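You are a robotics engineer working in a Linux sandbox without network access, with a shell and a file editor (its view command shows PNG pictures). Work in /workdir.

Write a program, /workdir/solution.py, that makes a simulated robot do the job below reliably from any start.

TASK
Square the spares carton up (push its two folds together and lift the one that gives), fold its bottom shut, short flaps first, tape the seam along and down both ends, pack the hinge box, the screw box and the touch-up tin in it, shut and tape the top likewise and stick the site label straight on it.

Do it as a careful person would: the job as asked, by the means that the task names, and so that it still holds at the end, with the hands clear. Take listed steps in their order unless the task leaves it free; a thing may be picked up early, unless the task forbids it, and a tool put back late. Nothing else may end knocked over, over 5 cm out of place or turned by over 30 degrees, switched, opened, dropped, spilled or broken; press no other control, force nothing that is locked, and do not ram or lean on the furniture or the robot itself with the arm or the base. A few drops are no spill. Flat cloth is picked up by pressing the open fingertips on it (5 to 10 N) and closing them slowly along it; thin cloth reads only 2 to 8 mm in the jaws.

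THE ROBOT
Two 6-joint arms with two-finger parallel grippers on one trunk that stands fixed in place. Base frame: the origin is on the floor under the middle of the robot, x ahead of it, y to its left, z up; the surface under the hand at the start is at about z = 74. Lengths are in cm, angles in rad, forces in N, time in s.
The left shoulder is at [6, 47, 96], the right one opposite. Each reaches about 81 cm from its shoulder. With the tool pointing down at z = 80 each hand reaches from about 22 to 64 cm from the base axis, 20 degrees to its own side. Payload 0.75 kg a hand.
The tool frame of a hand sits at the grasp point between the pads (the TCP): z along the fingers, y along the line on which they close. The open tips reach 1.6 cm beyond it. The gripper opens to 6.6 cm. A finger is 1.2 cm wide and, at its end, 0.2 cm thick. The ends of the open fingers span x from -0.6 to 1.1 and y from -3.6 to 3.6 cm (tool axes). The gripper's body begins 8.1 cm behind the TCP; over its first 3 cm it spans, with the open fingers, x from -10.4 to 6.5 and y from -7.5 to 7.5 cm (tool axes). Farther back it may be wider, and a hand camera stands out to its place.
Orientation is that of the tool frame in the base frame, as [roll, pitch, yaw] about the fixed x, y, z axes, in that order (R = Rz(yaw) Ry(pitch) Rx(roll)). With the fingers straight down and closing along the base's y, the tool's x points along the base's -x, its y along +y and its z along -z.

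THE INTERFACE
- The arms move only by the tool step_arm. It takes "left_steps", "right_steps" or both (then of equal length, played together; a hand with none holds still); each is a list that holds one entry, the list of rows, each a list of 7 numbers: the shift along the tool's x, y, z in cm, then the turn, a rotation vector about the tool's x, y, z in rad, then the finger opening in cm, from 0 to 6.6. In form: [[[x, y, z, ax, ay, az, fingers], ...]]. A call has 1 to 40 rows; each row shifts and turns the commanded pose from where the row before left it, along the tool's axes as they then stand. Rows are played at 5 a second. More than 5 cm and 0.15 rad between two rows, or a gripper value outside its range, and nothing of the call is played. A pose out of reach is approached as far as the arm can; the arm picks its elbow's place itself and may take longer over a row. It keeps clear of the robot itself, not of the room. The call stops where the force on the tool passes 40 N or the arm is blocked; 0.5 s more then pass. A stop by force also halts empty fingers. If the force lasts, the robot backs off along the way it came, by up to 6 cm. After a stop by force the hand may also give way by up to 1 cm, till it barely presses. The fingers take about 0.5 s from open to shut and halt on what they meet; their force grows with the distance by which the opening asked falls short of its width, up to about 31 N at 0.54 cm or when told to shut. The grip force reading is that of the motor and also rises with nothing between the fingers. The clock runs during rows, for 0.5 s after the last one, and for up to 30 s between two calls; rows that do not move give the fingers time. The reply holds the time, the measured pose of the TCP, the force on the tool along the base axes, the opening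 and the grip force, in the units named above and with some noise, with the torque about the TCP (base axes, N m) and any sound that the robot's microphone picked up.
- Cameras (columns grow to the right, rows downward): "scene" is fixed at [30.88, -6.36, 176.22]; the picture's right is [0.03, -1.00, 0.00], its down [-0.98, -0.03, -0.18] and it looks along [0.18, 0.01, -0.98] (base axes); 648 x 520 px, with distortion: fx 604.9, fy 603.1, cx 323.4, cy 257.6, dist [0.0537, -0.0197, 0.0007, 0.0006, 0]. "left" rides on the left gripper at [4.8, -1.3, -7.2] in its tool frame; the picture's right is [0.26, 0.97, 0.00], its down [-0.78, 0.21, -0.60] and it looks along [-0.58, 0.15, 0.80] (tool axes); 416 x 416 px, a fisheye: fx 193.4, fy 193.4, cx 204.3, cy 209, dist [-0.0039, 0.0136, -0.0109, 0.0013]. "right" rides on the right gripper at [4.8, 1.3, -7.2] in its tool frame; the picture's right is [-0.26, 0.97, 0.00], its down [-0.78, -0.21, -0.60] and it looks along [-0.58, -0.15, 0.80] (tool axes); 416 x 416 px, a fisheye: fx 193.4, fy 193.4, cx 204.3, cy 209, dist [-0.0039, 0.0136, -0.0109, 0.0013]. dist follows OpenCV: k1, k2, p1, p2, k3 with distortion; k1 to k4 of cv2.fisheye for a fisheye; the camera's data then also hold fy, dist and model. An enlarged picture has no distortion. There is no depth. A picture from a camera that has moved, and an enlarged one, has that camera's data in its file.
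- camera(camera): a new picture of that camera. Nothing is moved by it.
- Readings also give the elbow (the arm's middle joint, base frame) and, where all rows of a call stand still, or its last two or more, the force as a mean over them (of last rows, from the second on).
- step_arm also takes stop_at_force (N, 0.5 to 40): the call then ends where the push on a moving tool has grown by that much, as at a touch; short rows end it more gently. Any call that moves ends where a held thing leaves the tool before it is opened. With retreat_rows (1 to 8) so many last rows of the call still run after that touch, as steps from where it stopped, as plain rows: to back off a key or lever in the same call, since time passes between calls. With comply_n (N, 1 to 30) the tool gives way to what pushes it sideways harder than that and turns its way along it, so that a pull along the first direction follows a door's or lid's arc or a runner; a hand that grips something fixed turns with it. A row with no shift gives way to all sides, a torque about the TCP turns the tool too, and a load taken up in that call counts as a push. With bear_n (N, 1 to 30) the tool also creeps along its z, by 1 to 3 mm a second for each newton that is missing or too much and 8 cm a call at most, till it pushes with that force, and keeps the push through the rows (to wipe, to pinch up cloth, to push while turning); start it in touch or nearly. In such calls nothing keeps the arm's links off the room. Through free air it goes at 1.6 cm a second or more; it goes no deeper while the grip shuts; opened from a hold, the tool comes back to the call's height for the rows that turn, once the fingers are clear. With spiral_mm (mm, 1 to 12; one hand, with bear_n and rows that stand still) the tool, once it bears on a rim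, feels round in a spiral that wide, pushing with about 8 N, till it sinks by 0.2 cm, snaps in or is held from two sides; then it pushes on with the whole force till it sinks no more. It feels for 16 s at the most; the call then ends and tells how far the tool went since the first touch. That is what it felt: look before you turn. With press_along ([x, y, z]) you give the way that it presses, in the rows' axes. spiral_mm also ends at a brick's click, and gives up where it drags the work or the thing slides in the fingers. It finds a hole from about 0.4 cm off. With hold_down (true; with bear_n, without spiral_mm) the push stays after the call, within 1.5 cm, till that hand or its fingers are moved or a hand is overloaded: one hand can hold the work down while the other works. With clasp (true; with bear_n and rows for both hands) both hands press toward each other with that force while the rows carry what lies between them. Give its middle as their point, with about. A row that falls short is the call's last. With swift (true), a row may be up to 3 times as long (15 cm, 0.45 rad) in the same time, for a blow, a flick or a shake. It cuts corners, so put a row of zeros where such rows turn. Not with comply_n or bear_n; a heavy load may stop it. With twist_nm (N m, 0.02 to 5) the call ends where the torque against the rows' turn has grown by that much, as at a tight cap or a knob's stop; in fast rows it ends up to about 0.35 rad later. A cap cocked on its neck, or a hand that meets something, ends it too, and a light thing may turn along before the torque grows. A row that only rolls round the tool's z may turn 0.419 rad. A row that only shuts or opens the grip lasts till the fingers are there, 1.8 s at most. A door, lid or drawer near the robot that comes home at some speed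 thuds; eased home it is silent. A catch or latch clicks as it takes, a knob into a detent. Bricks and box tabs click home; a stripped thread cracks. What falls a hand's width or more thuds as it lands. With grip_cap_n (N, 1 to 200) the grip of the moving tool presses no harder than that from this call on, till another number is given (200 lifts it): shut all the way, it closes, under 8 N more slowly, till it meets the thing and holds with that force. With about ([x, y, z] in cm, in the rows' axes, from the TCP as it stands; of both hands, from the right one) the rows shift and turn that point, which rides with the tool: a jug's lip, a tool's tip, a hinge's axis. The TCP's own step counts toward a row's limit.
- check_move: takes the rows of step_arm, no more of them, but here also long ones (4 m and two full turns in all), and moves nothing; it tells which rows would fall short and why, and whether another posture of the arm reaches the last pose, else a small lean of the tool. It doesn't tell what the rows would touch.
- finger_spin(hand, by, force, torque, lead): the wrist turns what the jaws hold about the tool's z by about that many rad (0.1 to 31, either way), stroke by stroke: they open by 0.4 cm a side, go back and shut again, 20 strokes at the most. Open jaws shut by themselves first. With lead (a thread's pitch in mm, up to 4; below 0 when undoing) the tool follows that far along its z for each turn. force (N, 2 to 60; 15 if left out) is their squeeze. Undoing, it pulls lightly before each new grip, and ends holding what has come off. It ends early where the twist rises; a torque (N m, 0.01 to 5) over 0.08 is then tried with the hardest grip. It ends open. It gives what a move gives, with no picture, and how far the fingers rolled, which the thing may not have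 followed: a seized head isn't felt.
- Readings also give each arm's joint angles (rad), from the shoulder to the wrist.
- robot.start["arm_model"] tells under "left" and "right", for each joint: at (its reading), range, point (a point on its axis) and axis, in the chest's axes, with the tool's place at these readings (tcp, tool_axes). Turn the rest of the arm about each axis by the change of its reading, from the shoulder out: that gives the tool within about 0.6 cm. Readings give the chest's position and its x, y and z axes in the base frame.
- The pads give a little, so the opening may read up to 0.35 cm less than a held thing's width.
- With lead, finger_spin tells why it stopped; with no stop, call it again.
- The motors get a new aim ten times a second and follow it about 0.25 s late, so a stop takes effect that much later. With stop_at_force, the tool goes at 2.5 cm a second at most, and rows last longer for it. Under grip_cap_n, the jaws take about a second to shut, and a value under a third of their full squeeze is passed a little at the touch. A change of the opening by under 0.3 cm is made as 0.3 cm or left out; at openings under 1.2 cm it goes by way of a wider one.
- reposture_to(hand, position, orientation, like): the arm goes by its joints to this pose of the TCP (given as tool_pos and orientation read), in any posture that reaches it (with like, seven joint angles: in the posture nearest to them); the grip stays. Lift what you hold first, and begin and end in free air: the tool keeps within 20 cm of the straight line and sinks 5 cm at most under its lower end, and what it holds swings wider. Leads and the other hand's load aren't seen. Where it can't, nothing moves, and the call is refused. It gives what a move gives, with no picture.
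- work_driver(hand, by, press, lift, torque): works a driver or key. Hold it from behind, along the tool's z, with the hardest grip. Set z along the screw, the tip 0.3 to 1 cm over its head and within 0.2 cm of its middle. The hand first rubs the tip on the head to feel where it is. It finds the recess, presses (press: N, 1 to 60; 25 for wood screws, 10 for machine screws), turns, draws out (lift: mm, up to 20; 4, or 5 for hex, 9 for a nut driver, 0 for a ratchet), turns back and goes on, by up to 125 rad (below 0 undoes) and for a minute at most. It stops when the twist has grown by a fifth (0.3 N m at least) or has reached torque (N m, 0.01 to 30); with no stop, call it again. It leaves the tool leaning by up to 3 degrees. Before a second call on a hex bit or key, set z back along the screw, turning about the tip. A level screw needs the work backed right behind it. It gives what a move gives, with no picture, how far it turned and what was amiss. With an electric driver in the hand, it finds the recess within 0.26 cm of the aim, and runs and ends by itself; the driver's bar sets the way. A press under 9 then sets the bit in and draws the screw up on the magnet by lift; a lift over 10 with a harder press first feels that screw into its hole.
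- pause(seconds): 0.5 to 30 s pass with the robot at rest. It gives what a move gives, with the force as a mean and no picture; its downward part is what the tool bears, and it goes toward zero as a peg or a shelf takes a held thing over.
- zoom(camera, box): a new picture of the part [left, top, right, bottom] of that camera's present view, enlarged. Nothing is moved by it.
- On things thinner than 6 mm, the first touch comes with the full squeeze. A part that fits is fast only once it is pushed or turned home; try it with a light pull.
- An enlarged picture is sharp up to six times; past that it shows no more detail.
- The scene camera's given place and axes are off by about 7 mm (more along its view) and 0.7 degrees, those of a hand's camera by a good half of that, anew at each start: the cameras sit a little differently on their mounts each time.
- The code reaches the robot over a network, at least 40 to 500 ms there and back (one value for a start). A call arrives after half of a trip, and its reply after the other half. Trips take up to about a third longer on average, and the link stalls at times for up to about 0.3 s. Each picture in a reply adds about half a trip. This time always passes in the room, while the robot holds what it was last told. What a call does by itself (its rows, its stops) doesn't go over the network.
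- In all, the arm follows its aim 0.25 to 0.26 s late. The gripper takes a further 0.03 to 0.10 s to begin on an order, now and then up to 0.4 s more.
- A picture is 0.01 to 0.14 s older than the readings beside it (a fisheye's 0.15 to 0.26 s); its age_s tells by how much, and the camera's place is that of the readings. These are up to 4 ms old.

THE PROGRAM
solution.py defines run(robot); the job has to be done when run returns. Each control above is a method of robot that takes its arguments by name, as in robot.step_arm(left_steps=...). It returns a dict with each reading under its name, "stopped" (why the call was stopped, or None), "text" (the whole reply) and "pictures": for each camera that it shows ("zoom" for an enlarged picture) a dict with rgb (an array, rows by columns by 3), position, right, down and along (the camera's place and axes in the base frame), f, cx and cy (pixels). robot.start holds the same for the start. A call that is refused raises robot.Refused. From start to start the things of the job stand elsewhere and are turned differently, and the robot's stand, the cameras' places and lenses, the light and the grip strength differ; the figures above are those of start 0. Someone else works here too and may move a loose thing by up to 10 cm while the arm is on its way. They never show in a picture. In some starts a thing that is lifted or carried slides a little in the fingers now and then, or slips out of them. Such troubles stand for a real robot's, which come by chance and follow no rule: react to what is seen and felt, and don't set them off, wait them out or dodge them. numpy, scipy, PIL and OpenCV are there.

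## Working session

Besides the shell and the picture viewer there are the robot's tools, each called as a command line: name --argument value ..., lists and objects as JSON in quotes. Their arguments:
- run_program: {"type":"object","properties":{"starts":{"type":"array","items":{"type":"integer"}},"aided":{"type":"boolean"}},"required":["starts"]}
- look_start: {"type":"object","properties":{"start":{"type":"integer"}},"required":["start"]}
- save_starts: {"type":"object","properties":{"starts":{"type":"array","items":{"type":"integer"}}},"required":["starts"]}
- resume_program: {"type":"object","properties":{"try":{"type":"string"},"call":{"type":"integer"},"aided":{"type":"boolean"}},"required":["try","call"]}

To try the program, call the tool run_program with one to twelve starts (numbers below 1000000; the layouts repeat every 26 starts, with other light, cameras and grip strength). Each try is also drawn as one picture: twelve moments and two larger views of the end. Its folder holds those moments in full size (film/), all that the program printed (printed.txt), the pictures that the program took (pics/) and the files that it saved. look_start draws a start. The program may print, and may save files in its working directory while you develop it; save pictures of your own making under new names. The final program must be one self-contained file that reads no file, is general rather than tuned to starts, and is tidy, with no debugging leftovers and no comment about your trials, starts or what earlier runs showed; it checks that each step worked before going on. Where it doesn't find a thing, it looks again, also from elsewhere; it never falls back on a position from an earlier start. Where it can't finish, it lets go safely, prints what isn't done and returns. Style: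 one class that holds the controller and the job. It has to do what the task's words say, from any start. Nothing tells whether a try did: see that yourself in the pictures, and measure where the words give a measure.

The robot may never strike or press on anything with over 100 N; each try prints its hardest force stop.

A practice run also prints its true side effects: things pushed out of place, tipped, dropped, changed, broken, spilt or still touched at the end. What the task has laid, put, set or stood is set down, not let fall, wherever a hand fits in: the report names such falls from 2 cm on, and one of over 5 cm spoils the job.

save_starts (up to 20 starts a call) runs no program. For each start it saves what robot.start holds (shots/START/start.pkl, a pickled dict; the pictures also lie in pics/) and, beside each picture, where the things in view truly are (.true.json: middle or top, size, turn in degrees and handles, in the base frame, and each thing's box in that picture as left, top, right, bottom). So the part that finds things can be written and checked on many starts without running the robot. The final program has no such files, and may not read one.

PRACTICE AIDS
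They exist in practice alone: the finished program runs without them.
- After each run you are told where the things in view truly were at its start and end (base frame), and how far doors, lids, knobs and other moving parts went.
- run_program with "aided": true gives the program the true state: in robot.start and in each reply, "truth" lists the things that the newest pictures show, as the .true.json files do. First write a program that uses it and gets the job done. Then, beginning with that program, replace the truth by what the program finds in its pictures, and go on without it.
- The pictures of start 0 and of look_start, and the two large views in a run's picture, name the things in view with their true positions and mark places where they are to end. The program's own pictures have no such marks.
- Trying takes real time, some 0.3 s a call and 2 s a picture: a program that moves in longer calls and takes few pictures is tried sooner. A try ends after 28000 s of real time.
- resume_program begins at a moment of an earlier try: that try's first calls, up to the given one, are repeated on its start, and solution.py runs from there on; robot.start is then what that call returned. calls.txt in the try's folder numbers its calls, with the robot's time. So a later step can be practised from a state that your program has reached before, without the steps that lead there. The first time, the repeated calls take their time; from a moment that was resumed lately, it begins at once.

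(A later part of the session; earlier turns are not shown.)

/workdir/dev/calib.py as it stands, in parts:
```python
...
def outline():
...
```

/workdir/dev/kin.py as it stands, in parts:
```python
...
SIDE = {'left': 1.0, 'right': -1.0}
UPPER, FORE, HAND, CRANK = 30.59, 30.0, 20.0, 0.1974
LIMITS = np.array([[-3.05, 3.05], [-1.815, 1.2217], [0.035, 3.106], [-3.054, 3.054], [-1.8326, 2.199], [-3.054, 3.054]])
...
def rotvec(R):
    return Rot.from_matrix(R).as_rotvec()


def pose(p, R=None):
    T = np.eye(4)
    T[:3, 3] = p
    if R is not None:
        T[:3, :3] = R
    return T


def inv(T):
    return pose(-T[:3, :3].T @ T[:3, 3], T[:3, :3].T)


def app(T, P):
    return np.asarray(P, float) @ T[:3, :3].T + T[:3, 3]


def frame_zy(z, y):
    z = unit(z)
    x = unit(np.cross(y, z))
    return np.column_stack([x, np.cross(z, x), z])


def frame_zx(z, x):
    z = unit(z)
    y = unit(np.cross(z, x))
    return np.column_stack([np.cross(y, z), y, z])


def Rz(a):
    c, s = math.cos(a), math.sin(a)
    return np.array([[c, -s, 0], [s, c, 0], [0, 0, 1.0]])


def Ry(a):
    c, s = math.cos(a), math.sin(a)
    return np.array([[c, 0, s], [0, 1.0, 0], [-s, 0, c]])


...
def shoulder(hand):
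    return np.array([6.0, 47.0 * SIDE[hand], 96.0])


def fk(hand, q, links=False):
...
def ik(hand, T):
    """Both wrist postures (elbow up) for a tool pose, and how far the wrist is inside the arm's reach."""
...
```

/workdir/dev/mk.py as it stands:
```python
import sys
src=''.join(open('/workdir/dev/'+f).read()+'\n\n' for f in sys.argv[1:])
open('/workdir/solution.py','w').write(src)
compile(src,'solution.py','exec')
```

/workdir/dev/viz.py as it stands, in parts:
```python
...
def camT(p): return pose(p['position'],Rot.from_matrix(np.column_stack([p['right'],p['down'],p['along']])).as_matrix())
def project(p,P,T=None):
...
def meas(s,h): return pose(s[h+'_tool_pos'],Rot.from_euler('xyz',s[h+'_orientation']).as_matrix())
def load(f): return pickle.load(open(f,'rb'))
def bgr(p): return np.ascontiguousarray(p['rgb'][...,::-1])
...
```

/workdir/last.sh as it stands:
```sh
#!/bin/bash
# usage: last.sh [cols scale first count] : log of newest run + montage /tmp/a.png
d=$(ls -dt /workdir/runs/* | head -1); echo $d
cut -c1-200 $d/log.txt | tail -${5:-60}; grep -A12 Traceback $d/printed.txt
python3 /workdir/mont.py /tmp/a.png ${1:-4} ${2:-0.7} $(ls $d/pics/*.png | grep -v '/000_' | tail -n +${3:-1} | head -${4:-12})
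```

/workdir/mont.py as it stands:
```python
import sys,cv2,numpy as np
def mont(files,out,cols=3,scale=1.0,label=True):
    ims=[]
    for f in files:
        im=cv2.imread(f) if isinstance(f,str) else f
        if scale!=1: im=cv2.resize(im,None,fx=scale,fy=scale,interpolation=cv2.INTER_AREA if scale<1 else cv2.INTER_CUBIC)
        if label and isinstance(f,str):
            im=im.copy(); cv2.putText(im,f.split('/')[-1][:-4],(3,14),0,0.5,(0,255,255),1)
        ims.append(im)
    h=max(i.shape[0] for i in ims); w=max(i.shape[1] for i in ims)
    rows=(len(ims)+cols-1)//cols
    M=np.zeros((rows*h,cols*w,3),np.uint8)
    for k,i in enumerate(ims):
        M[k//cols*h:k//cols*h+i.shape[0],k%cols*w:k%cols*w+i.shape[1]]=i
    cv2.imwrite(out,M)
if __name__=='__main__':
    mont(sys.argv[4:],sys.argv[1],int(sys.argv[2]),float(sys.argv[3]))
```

View /tmp/a.png

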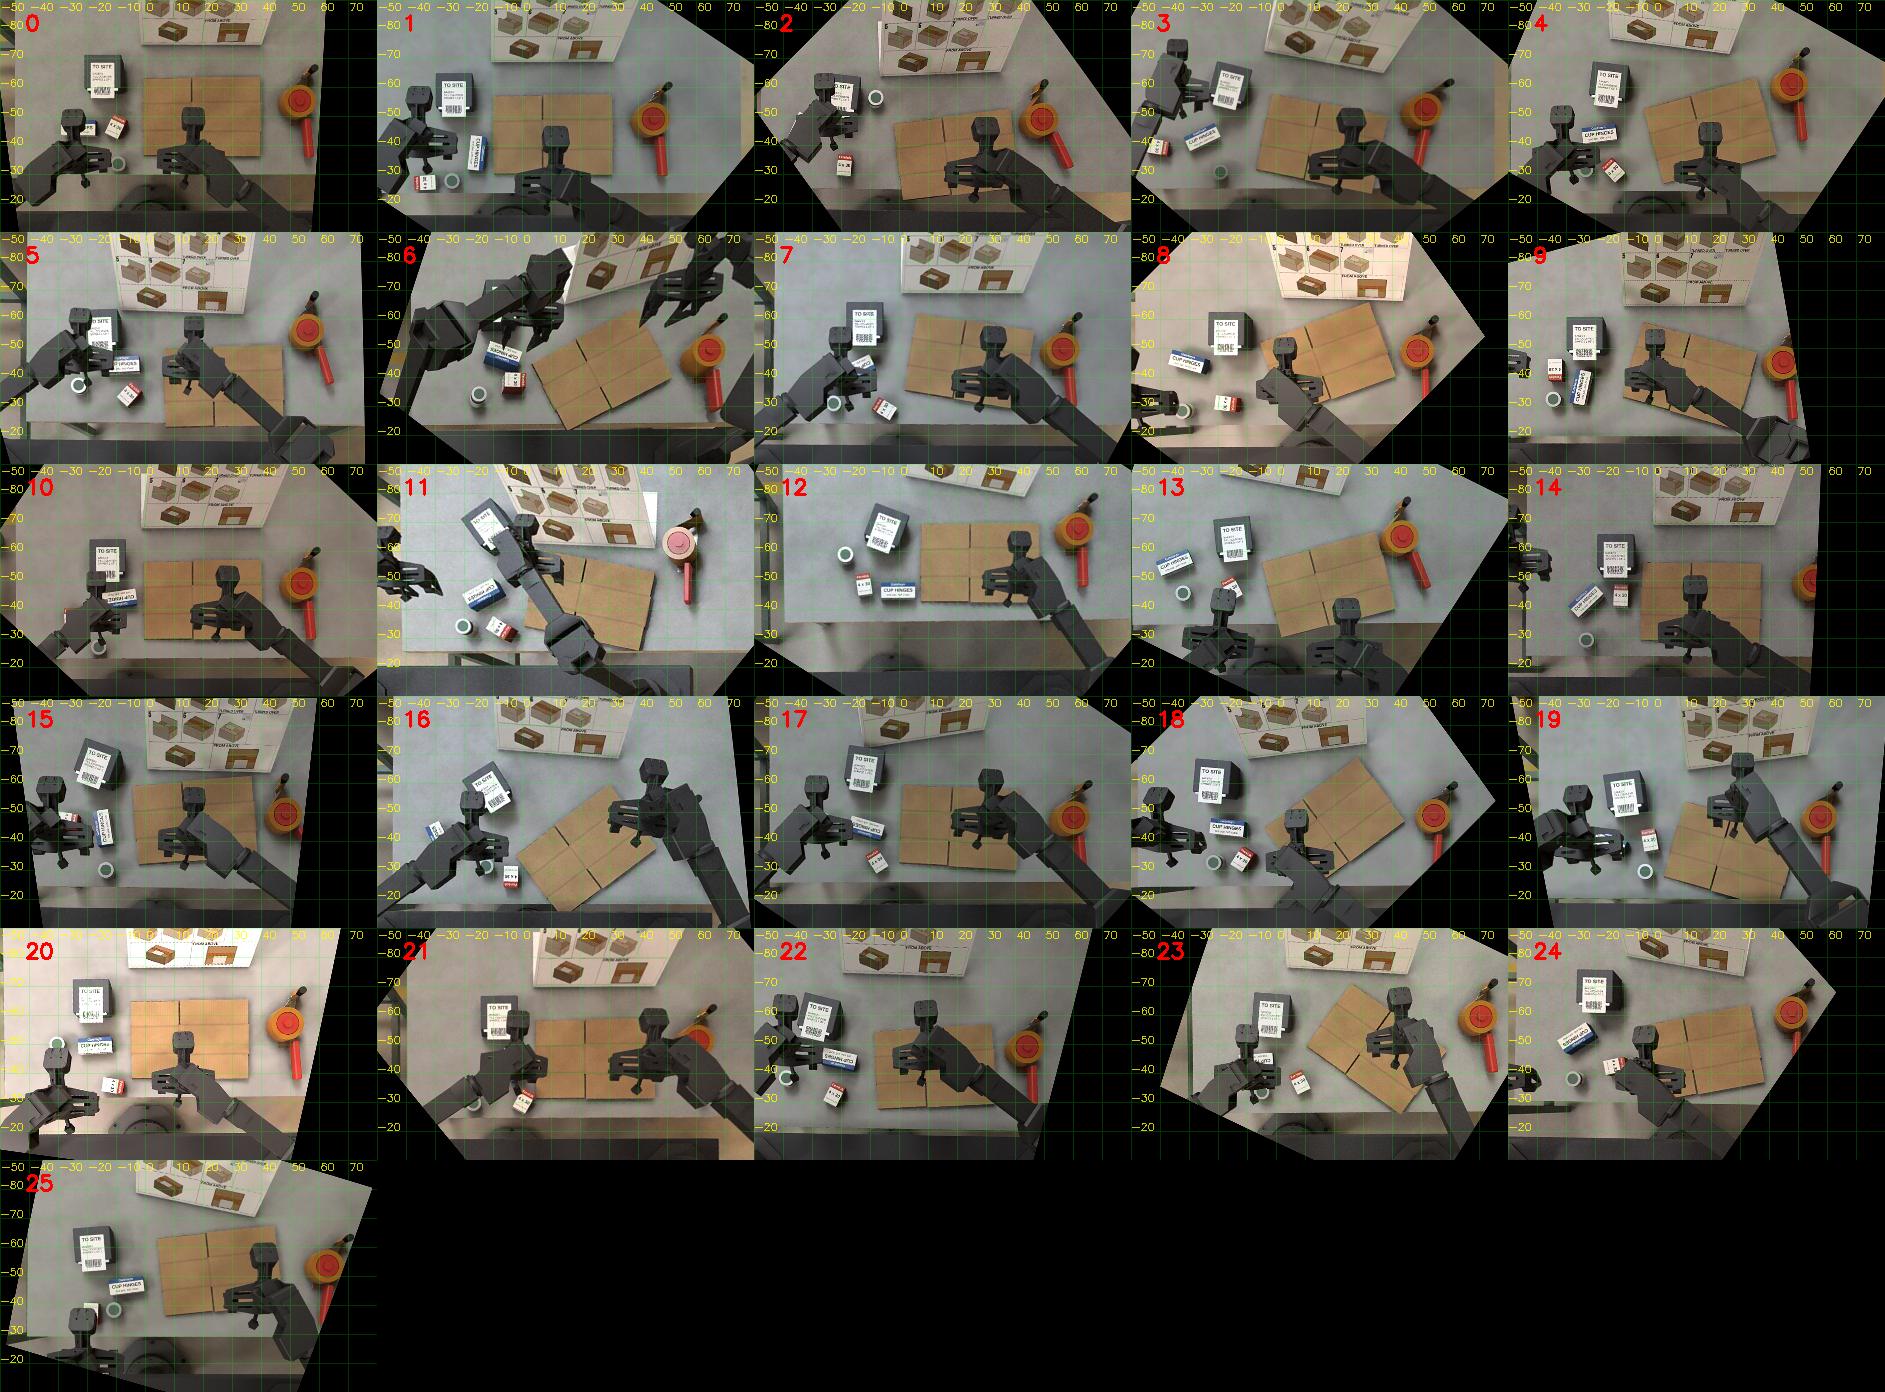

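```bash
cd /workdir/dev
cat > calib2.py <<'EOF'
from calib import *
def carton_feature(p):
    im=cv2.GaussianBlur(p['rgb'].astype(np.float32),(0,0),0.6)+3
    return im
def torque(h,q):
    T,e,w=fk(h,q,True); S=shoulder(h); m=-SIDE[h]
    R1=Rz(m*q[0]); R3=R1@Ry(q[1]+q[2]); R4=R3@Rz(m*q[3])
    ax=[Z*m,R1[:,1],R1[:,1],R3[:,2]*m,R4[:,1],T[:3,2]*m]; pt=[S,S,e,w,w,w]
    ms=[(0.8,S+0.7*(e-S),1),(0.6,e+0.55*(w-e),2),(0.7,app(T,[-1,0,-11]),5)]
    return np.array([sum(np.cross(c-pt[j],-Z*9.81*mm)@ax[j] for mm,c,k in ms if k>=j) for j in range(6)])/100
def bundle(ds,O,flex=False,show=None):
    P=[];N=[]
    for a,b,n in outline():
        for t in np.linspace(0,1,int(np.linalg.norm(b-a)/0.7)): P.append(a+t*(b-a)); N.append(n)
    P0=np.array(P); P=app(O,P0); N=np.array(N)@O[:3,:3].T; D=np.cross(N,Z)
    h=ds[0]['cam']; V=[]
    for d in ds:
        M=meas(d['now'],h); q=np.delete(d['now'][h+'_joint angles'],2); q=min(ik(h,M)[0],key=lambda a:abs(a-q).sum())
        V.append((d['pic'],q,inv(M)@camT(d['pic']),carton_feature(d['pic']),torque(h,q)))
    def cam(v,x): return fk(h,v[1]+x[:6]+x[12:18]*v[4])@v[2]@pose(x[6:9],Rot.from_rotvec(x[9:12]).as_matrix())
    x=np.zeros(22); sd=np.r_[[0.05]*6,[0.3]*3,[0.006]*3,[0.02 if flex else 1e-6]*6,[0.1]*4]
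    N0=N@O[:3,:3]; G=np.stack([abs(N0[:,0]),N0[:,1]>0.5,N0[:,1]<-0.5],1)
    def pts(x): return P+(G@x[18:21])[:,None]*N+x[21]*Z
    for R in (24,16,10,6,3,2,2):
        obs=[]
        for v in V:
            p=v[0]; T=cam(v,x); uv=project(p,pts(x),T); t=project(p,pts(x)+0.1*D,T)-uv; n=np.column_stack([t[:,1],-t[:,0]]); n/=np.linalg.norm(n,axis=1)[:,None]
            n*=np.sign(((project(p,pts(x)+0.1*N,T)-uv)*n).sum(1))[:,None]
            im=v[3]; c=project(p,app(O,[[a,b,1] for a in (-9,0,9) for b in (-20,-12,0,6)]),T).astype(int).clip(0,415); c=im[c[:,1],c[:,0]]; c=np.median(c[c.sum(1)>250],0)
            ch=im/im.sum(2,keepdims=True); F=np.exp(-((ch-c/c.sum())**2).sum(2)/0.07**2)*np.minimum(1,im.sum(2)/c.sum()/0.85)
            s=np.arange(-R-3,R+3.01,0.25); Q=uv[:,None]+s[None,:,None]*n[:,None]
            f=map_coordinates(F,[Q[...,1],Q[...,0]],order=1); l=map_coordinates(im.mean(2),[Q[...,1],Q[...,0]],order=1)
            g=(f[:,8:-16]-f[:,16:-8])*(l[:,24:]>55)*(f[:,:-24]>0.6)
            k=g.argmax(1); ok=(g.max(1)>0.3)&(np.hypot(*(uv-[p['cx'],p['cy']]).T)<190)
            obs.append((ok,(uv+s[12:-12][k][:,None]*n)[ok],n[ok]))
        def res(x): return np.concatenate([((project(v[0],pts(x)[ok],cam(v,x))-q)*n).sum(1) for v,(ok,q,n) in zip(V,obs)])
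        w=np.ones(len(res(x)))
        for it in range(3):
            r=least_squares(lambda x:np.r_[res(x)*w,x/sd*2],x,x_scale=sd,max_nfev=3); x=r.x
            w=1/np.sqrt(1+(res(x)/max(0.6,R/6))**2)
    e=res(x); print(h,'n',len(e),'med',np.median(abs(e)).round(3),'dq',np.degrees(x[:6]),'mount',x[6:9],np.degrees(x[9:12]),'flex',x[12:18]*1000,'shape',x[18:])
    if show is not None:
        for v in V:
            im=bgr(v[0])
            for a in project(v[0],pts(x),cam(v,x)): im[int(round(np.clip(a[1],0,415))),int(round(np.clip(a[0],0,415)))]=(0,255,0)
            show.append(im)
    return x
if __name__=='__main__':
  show=[]
  for run,h in (('007_start26','right'),('007_start26','left'),('007_start0','left')):
    ds=[load(f) for f in sorted(glob.glob(f'../runs/{run}/dump/*{h}.pkl'))]
    bundle(ds,pose([50,-11.5,74]),False,show); bundle(ds,pose([50,-11.5,74]),True)
  mont(show[:24:3],'/tmp/a.png',4,1)
EOF
time python3 calib2.py
```

```text
right n 1398 med 0.253 dq [-1.66 -0.11  0.08  4.9  -0.76 -0.33] mount [-0.08  0.25  0.21] [-0.22  0.07  0.06] flex [-0.  0. -0.  0. -0.  0.] shape [-0.03 -0.02 -0.17 -0.06]
right n 1397 med 0.252 dq [-1.68 -0.64  0.47  4.95 -0.87 -0.37] mount [-0.01  0.31  0.22] [-0.18 -0.01 -0.01] flex [ 0.    1.13 -0.78 -1.74 -5.66  0.95] shape [-0.03 -0.04 -0.15 -0.01]
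left n 1399 med 0.482 dq [-0.39 -0.4  -0.2   1.42  1.3   2.61] mount [-0.17  0.03 -0.59] [ 0.34 -0.07 -0.08] flex [-0. -0.  0.  0.  0.  0.] shape [ 0.12  0.02 -0.02  0.01]
left n 1398 med 0.461 dq [-0.36 -0.37 -0.83  1.42  1.11  2.72] mount [-0.17 -0.02 -0.47] [ 0.37 -0.07 -0.08] flex [ 0.   -0.56  4.42 12.97 13.09  0.4 ] shape [ 0.11  0.   -0.03 -0.  ]
left n 1459 med 0.491 dq [-0.38 -0.22 -0.41  1.29  1.4   2.22] mount [ 0.07 -0.14 -0.57] [-0.12  0.02 -0.04] flex [-0. -0.  0.  0.  0. -0.] shape [ 0.08  0.01 -0.02  0.01]
left n 1461 med 0.484 dq [-0.35 -0.35 -0.94  1.28  1.18  2.38] mount [ 0.08 -0.2  -0.4 ] [-0.05  0.   -0.06] flex [-0.   -0.43  4.22 19.97 17.15 -0.89] shape [ 0.07 -0.   -0.02  0.  ]
real	0m18.952s
user	0m30.555s
sys	0m0.176s
```

View /tmp/a.png

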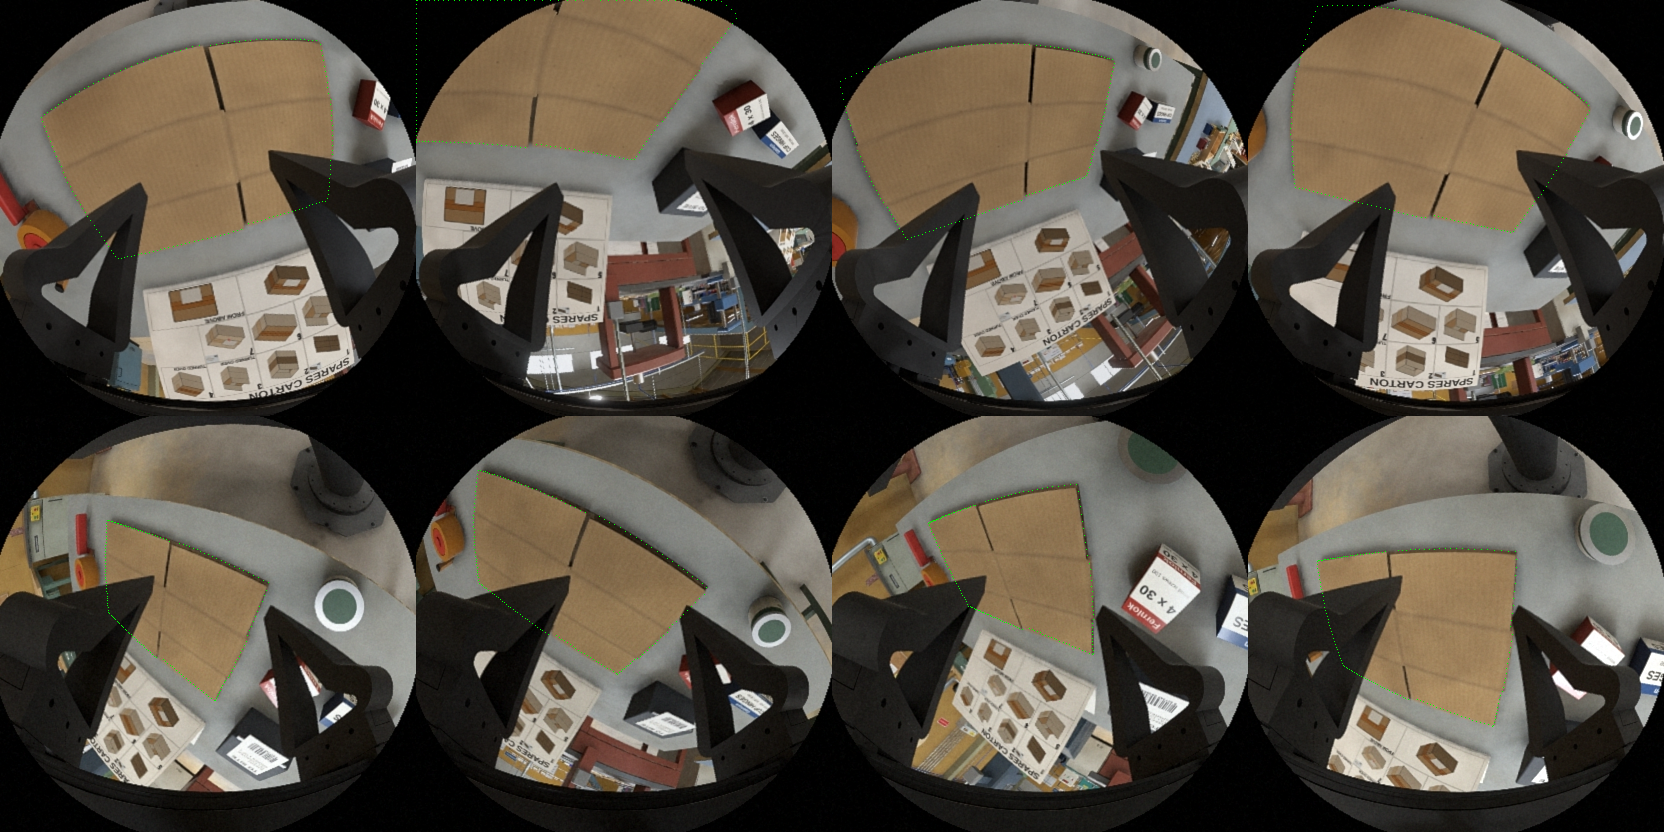

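```bash
cd /workdir/dev
cat > base.py <<'EOF'
import cv2
HANDS = ('left', 'right')
rad = math.radians
LAG_UP = np.array([3, 8, 7, 5, 5, 6]) / 1000
LAG_DOWN = np.array([3, 6, 10, 5, 5, 6]) / 1000


class Failed(Exception):
    pass


def blend(A, B, t):
    R = A[:3, :3] @ Rot.from_rotvec(rotvec(A[:3, :3].T @ B[:3, :3]) * t).as_matrix()
    return pose(A[:3, 3] + t * (B[:3, 3] - A[:3, 3]), R)


def apart(A, B):
    return float(np.linalg.norm(B[:3, 3] - A[:3, 3])), float(np.linalg.norm(rotvec(A[:3, :3].T @ B[:3, :3])))


def shifted(T, d):
    return pose(T[:3, 3] + d, T[:3, :3])


def tip_pose(tip, R, off=(0, 0, 1.6)):
    return pose(np.asarray(tip, float) - R @ np.array(off, float), R)


def nearest_joints(hand, T, near):
    options, spare = ik(hand, T)
    for q in options:
        q[[3, 5]] += 2 * math.pi * np.round((near - q)[[3, 5]] / (2 * math.pi))
    return min(options, key=lambda q: np.abs(q - near).sum()), spare


class Base:
    def __init__(self, robot):
        self.robot = robot
        self.now = robot.start
        self.dq = {h: np.zeros(6) for h in HANDS}
        self.jaw = {h: 6.6 for h in HANDS}
        self.lag = {h: np.zeros(6) for h in HANDS}
        self.sent, self.q = {}, {}

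    def begin(self):
        for h in HANDS:
            self.sent[h] = pose(self.read(h)[:3, 3], frame_zy(-Z, Y))
            self.q[h] = self.joints(h)

    def call(self, name, **k):
        r = getattr(self.robot, name)(**k)
        if 'left_tool_pos' in r:
            self.now = r
        return r

    def read(self, h):
        return pose(self.now[h + '_tool_pos'], Rot.from_euler('xyz', self.now[h + '_orientation']).as_matrix())

    def motors(self, h):
        rough = np.delete(self.now[h + '_joint angles'], 2)
        return nearest_joints(h, self.read(h), rough)[0] if abs(rough[4]) > 0.1 and rough[2] > 0.3 else rough

    def joints(self, h):
        return self.motors(h) + self.dq[h]

    def tool(self, h):
        return fk(h, self.joints(h))

    def aim(self, h):
        return fk(h, self.q[h])

    def force(self, h):
        return np.array(self.now[h + '_force'])

    def allowed(self, h, q, margin=0.03):
        m = q - self.dq[h]
        return bool(np.all(m > LIMITS[:, 0] + margin) and np.all(m < LIMITS[:, 1] - margin))

    def solve(self, h, T, near):
        q, spare = nearest_joints(h, T, near)
        if spare < 0.3 or not self.allowed(h, q):
            raise Failed(f'the {h} hand cannot reach {T[:3, 3].round(1)} (joints {q.round(2)}, spare {spare:.1f})')
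        return q

    def plan(self, keys, speed, turn):
        """Joint paths through key poses (straight lines) or key joint sets, one entry a row, for both hands in step."""
        paths = {h: [self.q[h]] for h in keys}
        for i in range(max(len(k) for k in keys.values())):
            goals = {h: k[min(i, len(k) - 1)] for h, k in keys.items()}
            n = 1
            while True:
                part, worst = {}, 0.0
                for h, goal in goals.items():
                    q0 = paths[h][-1]
                    qs, A = [q0], fk(h, q0)
                    for j in range(1, n + 1):
                        qs.append(q0 + (goal - q0) * j / n if goal.ndim == 1 else self.solve(h, blend(A, goal, j / n), qs[-1]))
                    part[h] = qs[1:]
                    for a, b in zip(qs, qs[1:]):
                        d, r = apart(fk(h, a), fk(h, b))
                        worst = max(worst, d / min(speed / 5, 3.8), r / min(turn / 5, 0.115), np.abs(b - a).max() / 0.2)
                if worst <= 1.001:
                    break
                if n > 300:
                    raise Failed('a path runs through a singular posture')
                n = max(n + 1, math.ceil(n * worst))
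            for h in keys:
                paths[h] += part[h]
        return paths

    def order(self, h, q, step):
        """The pose to ask for so that the arm comes to rest at the true joint angles q."""
        self.lag[h] = np.clip(self.lag[h] + step / 0.003, -1, 1)
        down = LAG_DOWN.copy()
        down[1] += 0.028 * max(0.0, math.sin(q[1] + CRANK + 0.1))
        return fk(h, q - self.dq[h] + self.lag[h] * np.where(self.lag[h] > 0, LAG_UP, down))

    def move(self, left=None, right=None, speed=18.0, turn=0.6, jaws=None, wait=0, **opts):
        keys = {h: ([k] if isinstance(k, np.ndarray) else list(k)) for h, k in zip(HANDS, (left, right)) if k is not None}
        for h in jaws or {}:
            keys.setdefault(h, [self.q[h]])
        paths = self.plan(keys, speed, turn)
        self.jaw.update(jaws or {})
        for p in paths.values():
            p += [p[-1]] * wait
        total = len(next(iter(paths.values()))) - 1
        for first in range(0, total, 40):
            last = min(total, first + 40)
            args, orders = {}, {}
            for h, p in paths.items():
                orders[h] = [self.sent[h]] + [self.order(h, p[i + 1], p[i + 1] - p[i]) for i in range(first, last)]
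                rows = []
                for i in range(1, len(orders[h])):
                    d, r = apart(orders[h][i - 1], orders[h][i])
                    orders[h][i] = blend(orders[h][i - 1], orders[h][i], 1 / max(1, d / 4.95, r / 0.149))
                    D = inv(orders[h][i - 1]) @ orders[h][i]
                    rows.append([*map(float, D[:3, 3]), *map(float, rotvec(D[:3, :3])), float(self.jaw[h])])
                args[h + '_steps'] = [rows]
            r = self.call('step_arm', **args, **opts)
            if r['stopped']:
                self.resync(r['stopped'], orders)
                return r['stopped']
            for h, p in paths.items():
                self.sent[h], self.q[h] = orders[h][-1], p[last]
        return None

    def resync(self, why, orders):
        for h in HANDS:
            M = self.read(h)
            if 'now the measured one' in why:
                self.sent[h] = M
            elif h in orders:
                fine = [blend(A, B, t) for A, B in zip(orders[h], orders[h][1:]) for t in np.linspace(0, 1, 11)]
                self.sent[h] = min(fine, key=lambda T: np.dot(apart(T, M), (1, 3)))
            else:
                continue
            self.q[h] = self.joints(h)

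    def goto(self, h, T, **k):
        return self.move(**{h: T}, **k)

    def posture(self, h, T, flip=False):
        options, spare = ik(h, T)
        q = options[int(flip)]
        if spare < 0.3 or not self.allowed(h, q):
            raise Failed(f'the {h} hand cannot take {T[:3, 3].round(1)} (joints {q.round(2)}, spare {spare:.1f})')
        return q

    def grip(self, h, width, wait=2, **k):
        return self.move(jaws={h: width}, wait=wait, **k)
EOF
cat > dev.py <<'EOF'
import pickle, json, os, time
np.set_printoptions(precision=2, suppress=True, linewidth=200)


def clean(pic):
    return {k: v for k, v in pic.items() if k != 'rgb'}


class Dev:
    def setup(self, state=None):
        self.calls = 0
        self.things = {}
        if state:
            self.__dict__.update(pickle.load(open(state, 'rb')))
        else:
            self.scene0 = clean(self.robot.start['pictures']['scene'])
            self.note(self.robot.start)
        return self

    def save(self, name):
        d = {k: v for k, v in self.__dict__.items() if k != 'robot'}
        d['now'] = {k: v for k, v in self.now.items() if k != 'pictures'}
        pickle.dump(d, open(name + '.pkl', 'wb'))
        self.log('saved', name, 'call', self.calls)

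    def log(self, *a):
        with open('log.txt', 'a') as f:
            print(*a, file=f)

    def note(self, r):
        for t in r.get('truth', []):
            self.things[t['name'].replace('spares carton ', '')] = dict(t, call=self.calls)

    def call(self, name, **k):
        r = super().call(name, **k)
        self.calls += 1
        self.note(r)
        if name in ('camera', 'zoom'):
            for cam, p in r['pictures'].items():
                os.makedirs('dump', exist_ok=True)
                pickle.dump(dict(pic=p, cam=cam, src=k['camera'], now={a: v for a, v in self.now.items() if a != 'pictures'}, things=self.things, dq=self.dq),
                            open(f'dump/{self.calls:04d}_{cam}.pkl', 'wb'))
        else:
            extra = [l for l in r['text'].split('\n') if not l.startswith(('left_', 'right_', 'time', 'chest', 'left joints', 'right joints', 'stops so far'))]
            if extra:
                self.log('  NOTE', self.calls, ' | '.join(extra)[:260])
        return r

    def pic(self, cam='scene'):
        return self.call('camera', camera=cam)['pictures'][cam]

    def zoom_at(self, P, size):
        p = self.scene0
        d = np.asarray(P, float) - p['position']
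        z = d @ p['along']
        u, v = p['cx'] + p['f'] * (d @ p['right']) / z, p['cy'] + p['f'] * (d @ p['down']) / z
        r = size / 2 * p['f'] / z
        box = [max(0, u - r * 1.24), max(0, v - r), min(647, u + r * 1.24), min(519, v + r)]
        return self.call('zoom', camera='scene', box=[int(b) for b in box])['pictures']['zoom']

    def st(self, tag, hands='lr'):
        out = [f'[{self.calls}] {tag}']
        for h in HANDS:
            if h[0] in hands:
                M = self.tool(h)
                out.append(f"{h[0].upper()} p{M[:3, 3].round(1)} e{(M[:3, 3] - self.aim(h)[:3, 3]).round(1)} F{self.force(h).round(0)} w{self.now[h + '_gripper_width']}")
        self.log(*out)

    def angles(self, extra=()):
        ab = lambda n: ''.join(w[0] for w in n.split())
        new = {n: t for n, t in self.things.items() if t['call'] == self.calls}
        s = ' '.join(f"{ab(n)}={t['now']:.0f}" for n, t in sorted(new.items(), key=lambda x: x[0].split()[::-1]) if 'now' in t)
        for n, t in new.items():
            if n in ('spares carton', 'inside') + tuple(extra) or 'tape' in n and 'gun' not in n:
                s += f" | {n} {t.get('centre', t.get('top'))} y{t.get('yaw')} t{t.get('tilt')}"
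        self.log('     ', s)


class Exp(Dev, Base):
    pass


DQ26 = {'right': np.radians([-1.66, -.11, .08, 4.9, -.76, -.33]), 'left': np.radians([-.39, -.4, -.2, 1.42, 1.3, 2.61])}
DOWN = frame_zy(-Z, Y)
EOF
cat > e5.py <<'EOF'
def run(robot):
    b=Exp(robot).setup(); b.dq=DQ26; b.begin()
    # drag
    b.move(left=pose([34,20,100],DOWN),right=tip_pose([50,-24,79],DOWN),jaws={'right':6.6}); b.st('above')
    b.goto('right',tip_pose([50,-24,75.4-0.4],DOWN),speed=4); b.st('press','r')
    b.goto('right',tip_pose([42,-27.5,75.4-0.4],DOWN),speed=6); b.st('drag','r')
    b.goto('right',tip_pose([42,-27.5,84],DOWN)); b.pic(); b.angles()
    t=b.things['inside']; th=rad(t['yaw']+90)
    u,v=Rz(th)@X,Rz(th)@Y
    O=np.array(t['top'])+4.5*u; O[2]=74
    b.O,b.th=O,th
    P=lambda a,c,w:O+a*u+c*v+w*Z
    def RL(a): return frame_zx(-Z*math.cos(a)-v*math.sin(a), v)
    def RR(a): return frame_zy(-Z*math.cos(a)+v*math.sin(a), v)
    g=4.5
    def right(vv,w,a): return tip_pose(P(0,vv,w),RR(a),(0,-g/2,1.6))
    def left(vv,w,a): return tip_pose(P(0,vv,w),RL(a),(0.6,0,1.6))
    aL=rad(30)
    b.move(left=left(14,14,aL),right=right(-30.5,10,rad(30)),jaws={'right':g})
    b.move(left=left(13.7,2,aL),right=right(-30.5,2,rad(30))); b.st('above')
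    b.move(left=left(13.7,-0.3,aL),right=right(-30.5,-0.1,rad(30)),speed=3); b.st('down')
    b.move(left=left(12.6,-0.3,aL),right=right(-28.6,-0.1,rad(30)),speed=3); b.st('push')
    b.pic('left'); b.pic('right'); b.angles()
    b.save('s1')
    for ph in (10,20,30,45,60,70):
        f=rad(ph); a=rad(min(45,30+ph*0.5))
        dep=min(g*math.sin(a)-0.7,17*math.sin(f)-0.6)
        F=np.array([-12-17*math.cos(f),0.3+17*math.sin(f)])
        T=right(F[0]+dep/math.tan(max(f,math.pi/2-a))+0.3,F[1]-dep,a)
        b.goto('right',T,speed=5); b.st(f'phi {ph}')
        b.pic('right' if ph%20 else 'left'); b.angles()
    b.save('s2')
    b.goto('right',shifted(b.aim('right'),-8*v+5*Z),speed=5); b.st('released'); b.pic(); b.angles()
    b.call('pause',seconds=10); b.pic(); b.angles()
EOF
python3 mk.py kin.py base.py dev.py e5.py
```

```text
(no output)
```

run_program --starts '[26]' --aided true

```text
start 26: the program ran to its end; ended at 38 s after 27 calls; force stops 0; side effects: none; picture: runs/009_start26/film.png
truly, at the start (base frame, cm): spares carton middle [50.0, -11.5, 74.2], turned -90.0 degrees; hinge box middle [45.9, 22.0, 75.8], turned -91.0 degrees; spares carton inside top [45.5, -11.5, 82.8], turned -90.0 degrees; screw box middle [46.3, 9.3, 75.9], turned -115.0 degrees; touch-up tin middle [33.6, 8.6, 76.0], turned -113.0 degrees; site label middle [60.5, 13.0, 81.5], turned -90.0 degrees; spares carton back bottom flap middle [40.6, -28.5, 75.2], turned to 0.0 degrees (shut 90.0, open 0.0); spares carton back wall middle [50.0, -28.5, 75.2], turned to 178.0 degrees (shut 90.0, open 0.0); spares carton front bottom flap middle [40.6, -11.5, 74.2], turned to 0.0 degrees (shut 90.0, open 0.0); spares carton left bottom flap middle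 [41.0, -8.0, 74.9], turned to 0.0 degrees (shut 90.0, open 0.0); spares carton left wall middle [50.0, -8.0, 74.9], turned to 2.0 degrees (shut 90.0, open 0.0); spares carton back top flap middle [59.4, -28.5, 75.2], turned to 0.0 degrees (shut 90.0, open 0.0); spares carton front top flap middle [59.4, -11.5, 74.2], turned to 0.0 degrees (shut 90.0, open 0.0); spares carton left top flap middle [59.0, -8.0, 74.9], turned to 0.0 degrees (shut 90.0, open 0.0); label feeder middle [63.1, 13.0, 77.7], turned -90.0 degrees; red tape gun middle [50.9, -53.3, 76.9], turned 5.0 degrees
truly, at the end (base frame, cm): spares carton middle [49.9, -12.1, 74.2], turned -92.0 degrees; hinge box middle [45.9, 22.0, 75.8], turned -91.0 degrees; spares carton inside top [45.4, -11.9, 82.8], turned -92.0 degrees; screw box middle [46.3, 9.3, 75.9], turned -115.0 degrees; touch-up tin middle [33.6, 8.6, 76.0], turned -113.0 degrees; site label middle [60.6, 12.9, 81.5], turned -89.0 degrees; spares carton left wall middle [50.0, -8.6, 74.9], turned to 2.0 degrees (shut 90.0, open 0.0); spares carton left top flap middle [59.0, -8.8, 74.8], turned to 0.3 degrees (shut 90.0, open 0.0); spares carton left bottom flap middle [41.0, -8.3, 74.8], turned to 0.3 degrees (shut 90.0, open 0.0); spares carton front top flap middle [59.2, -12.4, 74.2], turned to 0.0 degrees (shut 90.0, open 0.0); spares carton front bottom flap middle [40.5, -11.8, 74.2], turned to 0.0 degrees (shut 90.0, open 0.0); label feeder middle [63.2, 12.9, 77.7], turned -89.0 degrees; spares carton back wall middle [49.4, -29.1, 75.2], turned to 178.0 degrees (shut 90.0, open 0.0); spares carton back top flap middle [58.7, -29.3, 75.1], turned to 0.2 degrees (shut 90.0, open 0.0); spares carton back bottom flap middle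 [40.0, -28.8, 75.1], turned to 0.2 degrees (shut 90.0, open 0.0); red tape gun middle [50.9, -53.6, 76.9], turned 3.0 degrees
truly, parts that move: spares carton back bottom flap turns from 90 (shut) to 0 (open) degrees: 0 at the start, 0 to 0.2 on the way, 0.2 at the end; spares carton back wall turns from 90 (shut) to 0 (open) degrees: 178 at the start, 177.9 to 178 on the way, 178 at the end; spares carton front bottom flap turns from 90 (shut) to 0 (open) degrees: 0 at the start, 0 to 0 on the way, 0 at the end; spares carton left bottom flap turns from 90 (shut) to 0 (open) degrees: 0 at the start, 0 to 0.3 on the way, 0.3 at the end; spares carton left wall turns from 90 (shut) to 0 (open) degrees: 2 at the start, 2 to 2.1 on the way, 2 at the end; spares carton back top flap turns from 90 (shut) to 0 (open) degrees: 0 at the start, 0 to 0.2 on the way, 0.2 at the end; spares carton front top flap turns from 90 (shut) to 0 (open) degrees: 0 at the start, 0 to 0 on the way, 0 at the end; spares carton left top flap turns from 90 (shut) to 0 (open) degrees: 0 at the start, 0 to 0.3 on the way, 0.3 at the end
```

```bash
cd /workdir; ./last.sh 6 0.5
```

```text
/workdir/runs/009_start26
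[1] above L p[ 34.   20.  100.2] e[-0.   0.   0.2] F[ 5. -4.  1.] w6.6 R p[ 49.8 -24.2  80.6] e[-0.2 -0.2  0. ] F[-7. -3.  2.] w6.6
[2] press R p[ 49.9 -24.3  76.9] e[-0.1 -0.3  0.3] F[-1. -1.  8.] w6.58
[3] drag R p[ 42.  -27.5  77.2] e[ 0.  -0.   0.6] F[ 5.  2. -3.] w6.6
      bbf=0 fbf=0 lbf=0 btf=0 ftf=0 ltf=0 bw=178 lw=2 | spares carton [49.8, -11.7, 74.2] y-91.0 t0 | inside [45.4, -11.6, 82.8] y-91.0 tNone
[7] above L p[49.9  2.5 77.1] e[-0.3  0.2 -0.5] F[ 0. -1.  2.] w6.6 R p[ 49.1 -41.   78.5] e[-0.2  0.   0. ] F[ 1. -0.  3.] w4.5
[8] down L p[50.2  2.3 76.2] e[ 0.1 -0.   0.8] F[-14.  12.  14.] w6.55 R p[ 49.  -40.5  76.9] e[-0.4  0.5  0.5] F[-7.  2.  9.] w4.42
[9] push L p[50.7  1.7 76.2] e[0.6 0.5 0.8] F[-10.  12.  13.] w6.5 R p[ 49.2 -39.3  76.8] e[-0.2 -0.1  0.4] F[ 1. -1.  4.] w4.5
      bbf=0 lbf=0 rbf=-0 btf=0 ltf=0 rtf=-0 bw=178 lw=2 rw=2 | spares carton [49.8, -11.7, 74.2] y-91.0 t0 | inside [45.4, -11.6, 82.8] y-91.0 tNone
saved s1 call 11
[12] phi 10 L p[50.9  1.7 76.1] e[0.8 0.5 0.8] F[-5.  7. 10.] w6.6 R p[ 49.2 -38.8  78.2] e[-0.2 -0.9  0.2] F[ 3. -3. -4.] w4.56
      bbf=0 lbf=0 rbf=-0 btf=0 ltf=0 rtf=-0 bw=178 lw=2 rw=2 | spares carton [49.9, -11.2, 74.5] y-91.0 t2 | inside [45.5, -10.9, 83.2] y-91.0 tNone
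[14] phi 20 L p[50.9  1.8 76.1] e[0.8 0.6 0.8] F[-5.  7.  9.] w6.6 R p[ 49.3 -37.7  80.8] e[-0.1 -0.9  0.2] F[ 3. -2. -4.] w4.52
      bbf=0 lbf=0 rbf=-0 btf=0 ftf=0 ltf=0 rtf=-0 bw=178 lw=2 rw=2 | spares carton [49.9, -11.2, 75.6] y-91.0 t7 | inside [45.5, -10.0, 84.2] y-91.0 tNone
[16] phi 30 L p[50.8  1.6 76.2] e[0.7 0.4 0.8] F[-5.  6.  9.] w6.6 R p[ 49.3 -35.6  83.3] e[-0.2 -0.4  0.3] F[ 4. -3. -5.] w4.52
      bbf=0 lbf=0 rbf=-0 btf=0 ftf=0 ltf=0 rtf=-0 bw=178 lw=2 rw=2 | spares carton [49.9, -11.2, 76.7] y-91.0 t12 | inside [45.5, -9.2, 85.2] y-91.0 tNone
[18] phi 45 L p[50.6  1.4 76.1] e[0.5 0.2 0.8] F[-6.  6.  8.] w6.6 R p[ 49.5 -32.7  86.9] e[-0.  -0.3  0.3] F[-0. -1. -5.] w4.51
      bbf=0 lbf=0 rbf=-0 btf=0 ftf=0 ltf=0 rtf=-0 bw=178 lw=2 rw=2 | spares carton [49.9, -11.0, 78.1] y-92.0 t19 | inside [45.5, -8.1, 86.3] y-92.0 tNone
[20] phi 60 L p[50.5  1.3 76.2] e[0.4 0.1 0.8] F[-5.  5. 10.] w6.6 R p[ 49.5 -30.2  89.5] e[-0.  -0.2  0.3] F[ 0. -0. -5.] w4.51
      bbf=0 lbf=0 rbf=-0 btf=0 ftf=0 ltf=0 rtf=-0 bw=178 lw=2 rw=2 | spares carton [49.9, -10.7, 79.2] y-92.0 t25 | inside [45.5, -7.0, 87.1] y-92.0 tNone
[22] phi 70 L p[50.5  1.3 76.2] e[0.4 0.1 0.8] F[-6.  6.  9.] w6.6 R p[ 49.8 -28.3  90.8] e[ 0.1 -0.5  0.3] F[ 1. -2. -2.] w4.52
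      bbf=0 fbf=0 lbf=0 btf=0 ftf=0 ltf=0 bw=178 lw=2 | spares carton [49.9, -10.5, 79.8] y-92.0 t28 | inside [45.6, -6.2, 87.5] y-92.0 tNone
saved s2 call 23
[24] released L p[50.5  1.3 76.2] e[0.4 0.1 0.8] F[-5.  5.  9.] w6.6 R p[ 49.5 -35.9  95.8] e[-0.  -0.1  0.3] F[ 1. -0. -4.] w4.51
      bbf=0 fbf=0 lbf=0 btf=0 ftf=0 ltf=0 bw=178 lw=2 | spares carton [49.9, -11.0, 78.5] y-92.0 t21 | inside [45.5, -7.8, 86.6] y-92.0 tNone
      bbf=0 fbf=0 lbf=0 btf=0 ftf=0 ltf=0 bw=178 lw=2 | spares carton [49.9, -12.1, 74.2] y-92.0 t0 | inside [45.4, -11.9, 82.8] y-92.0 tNone
```

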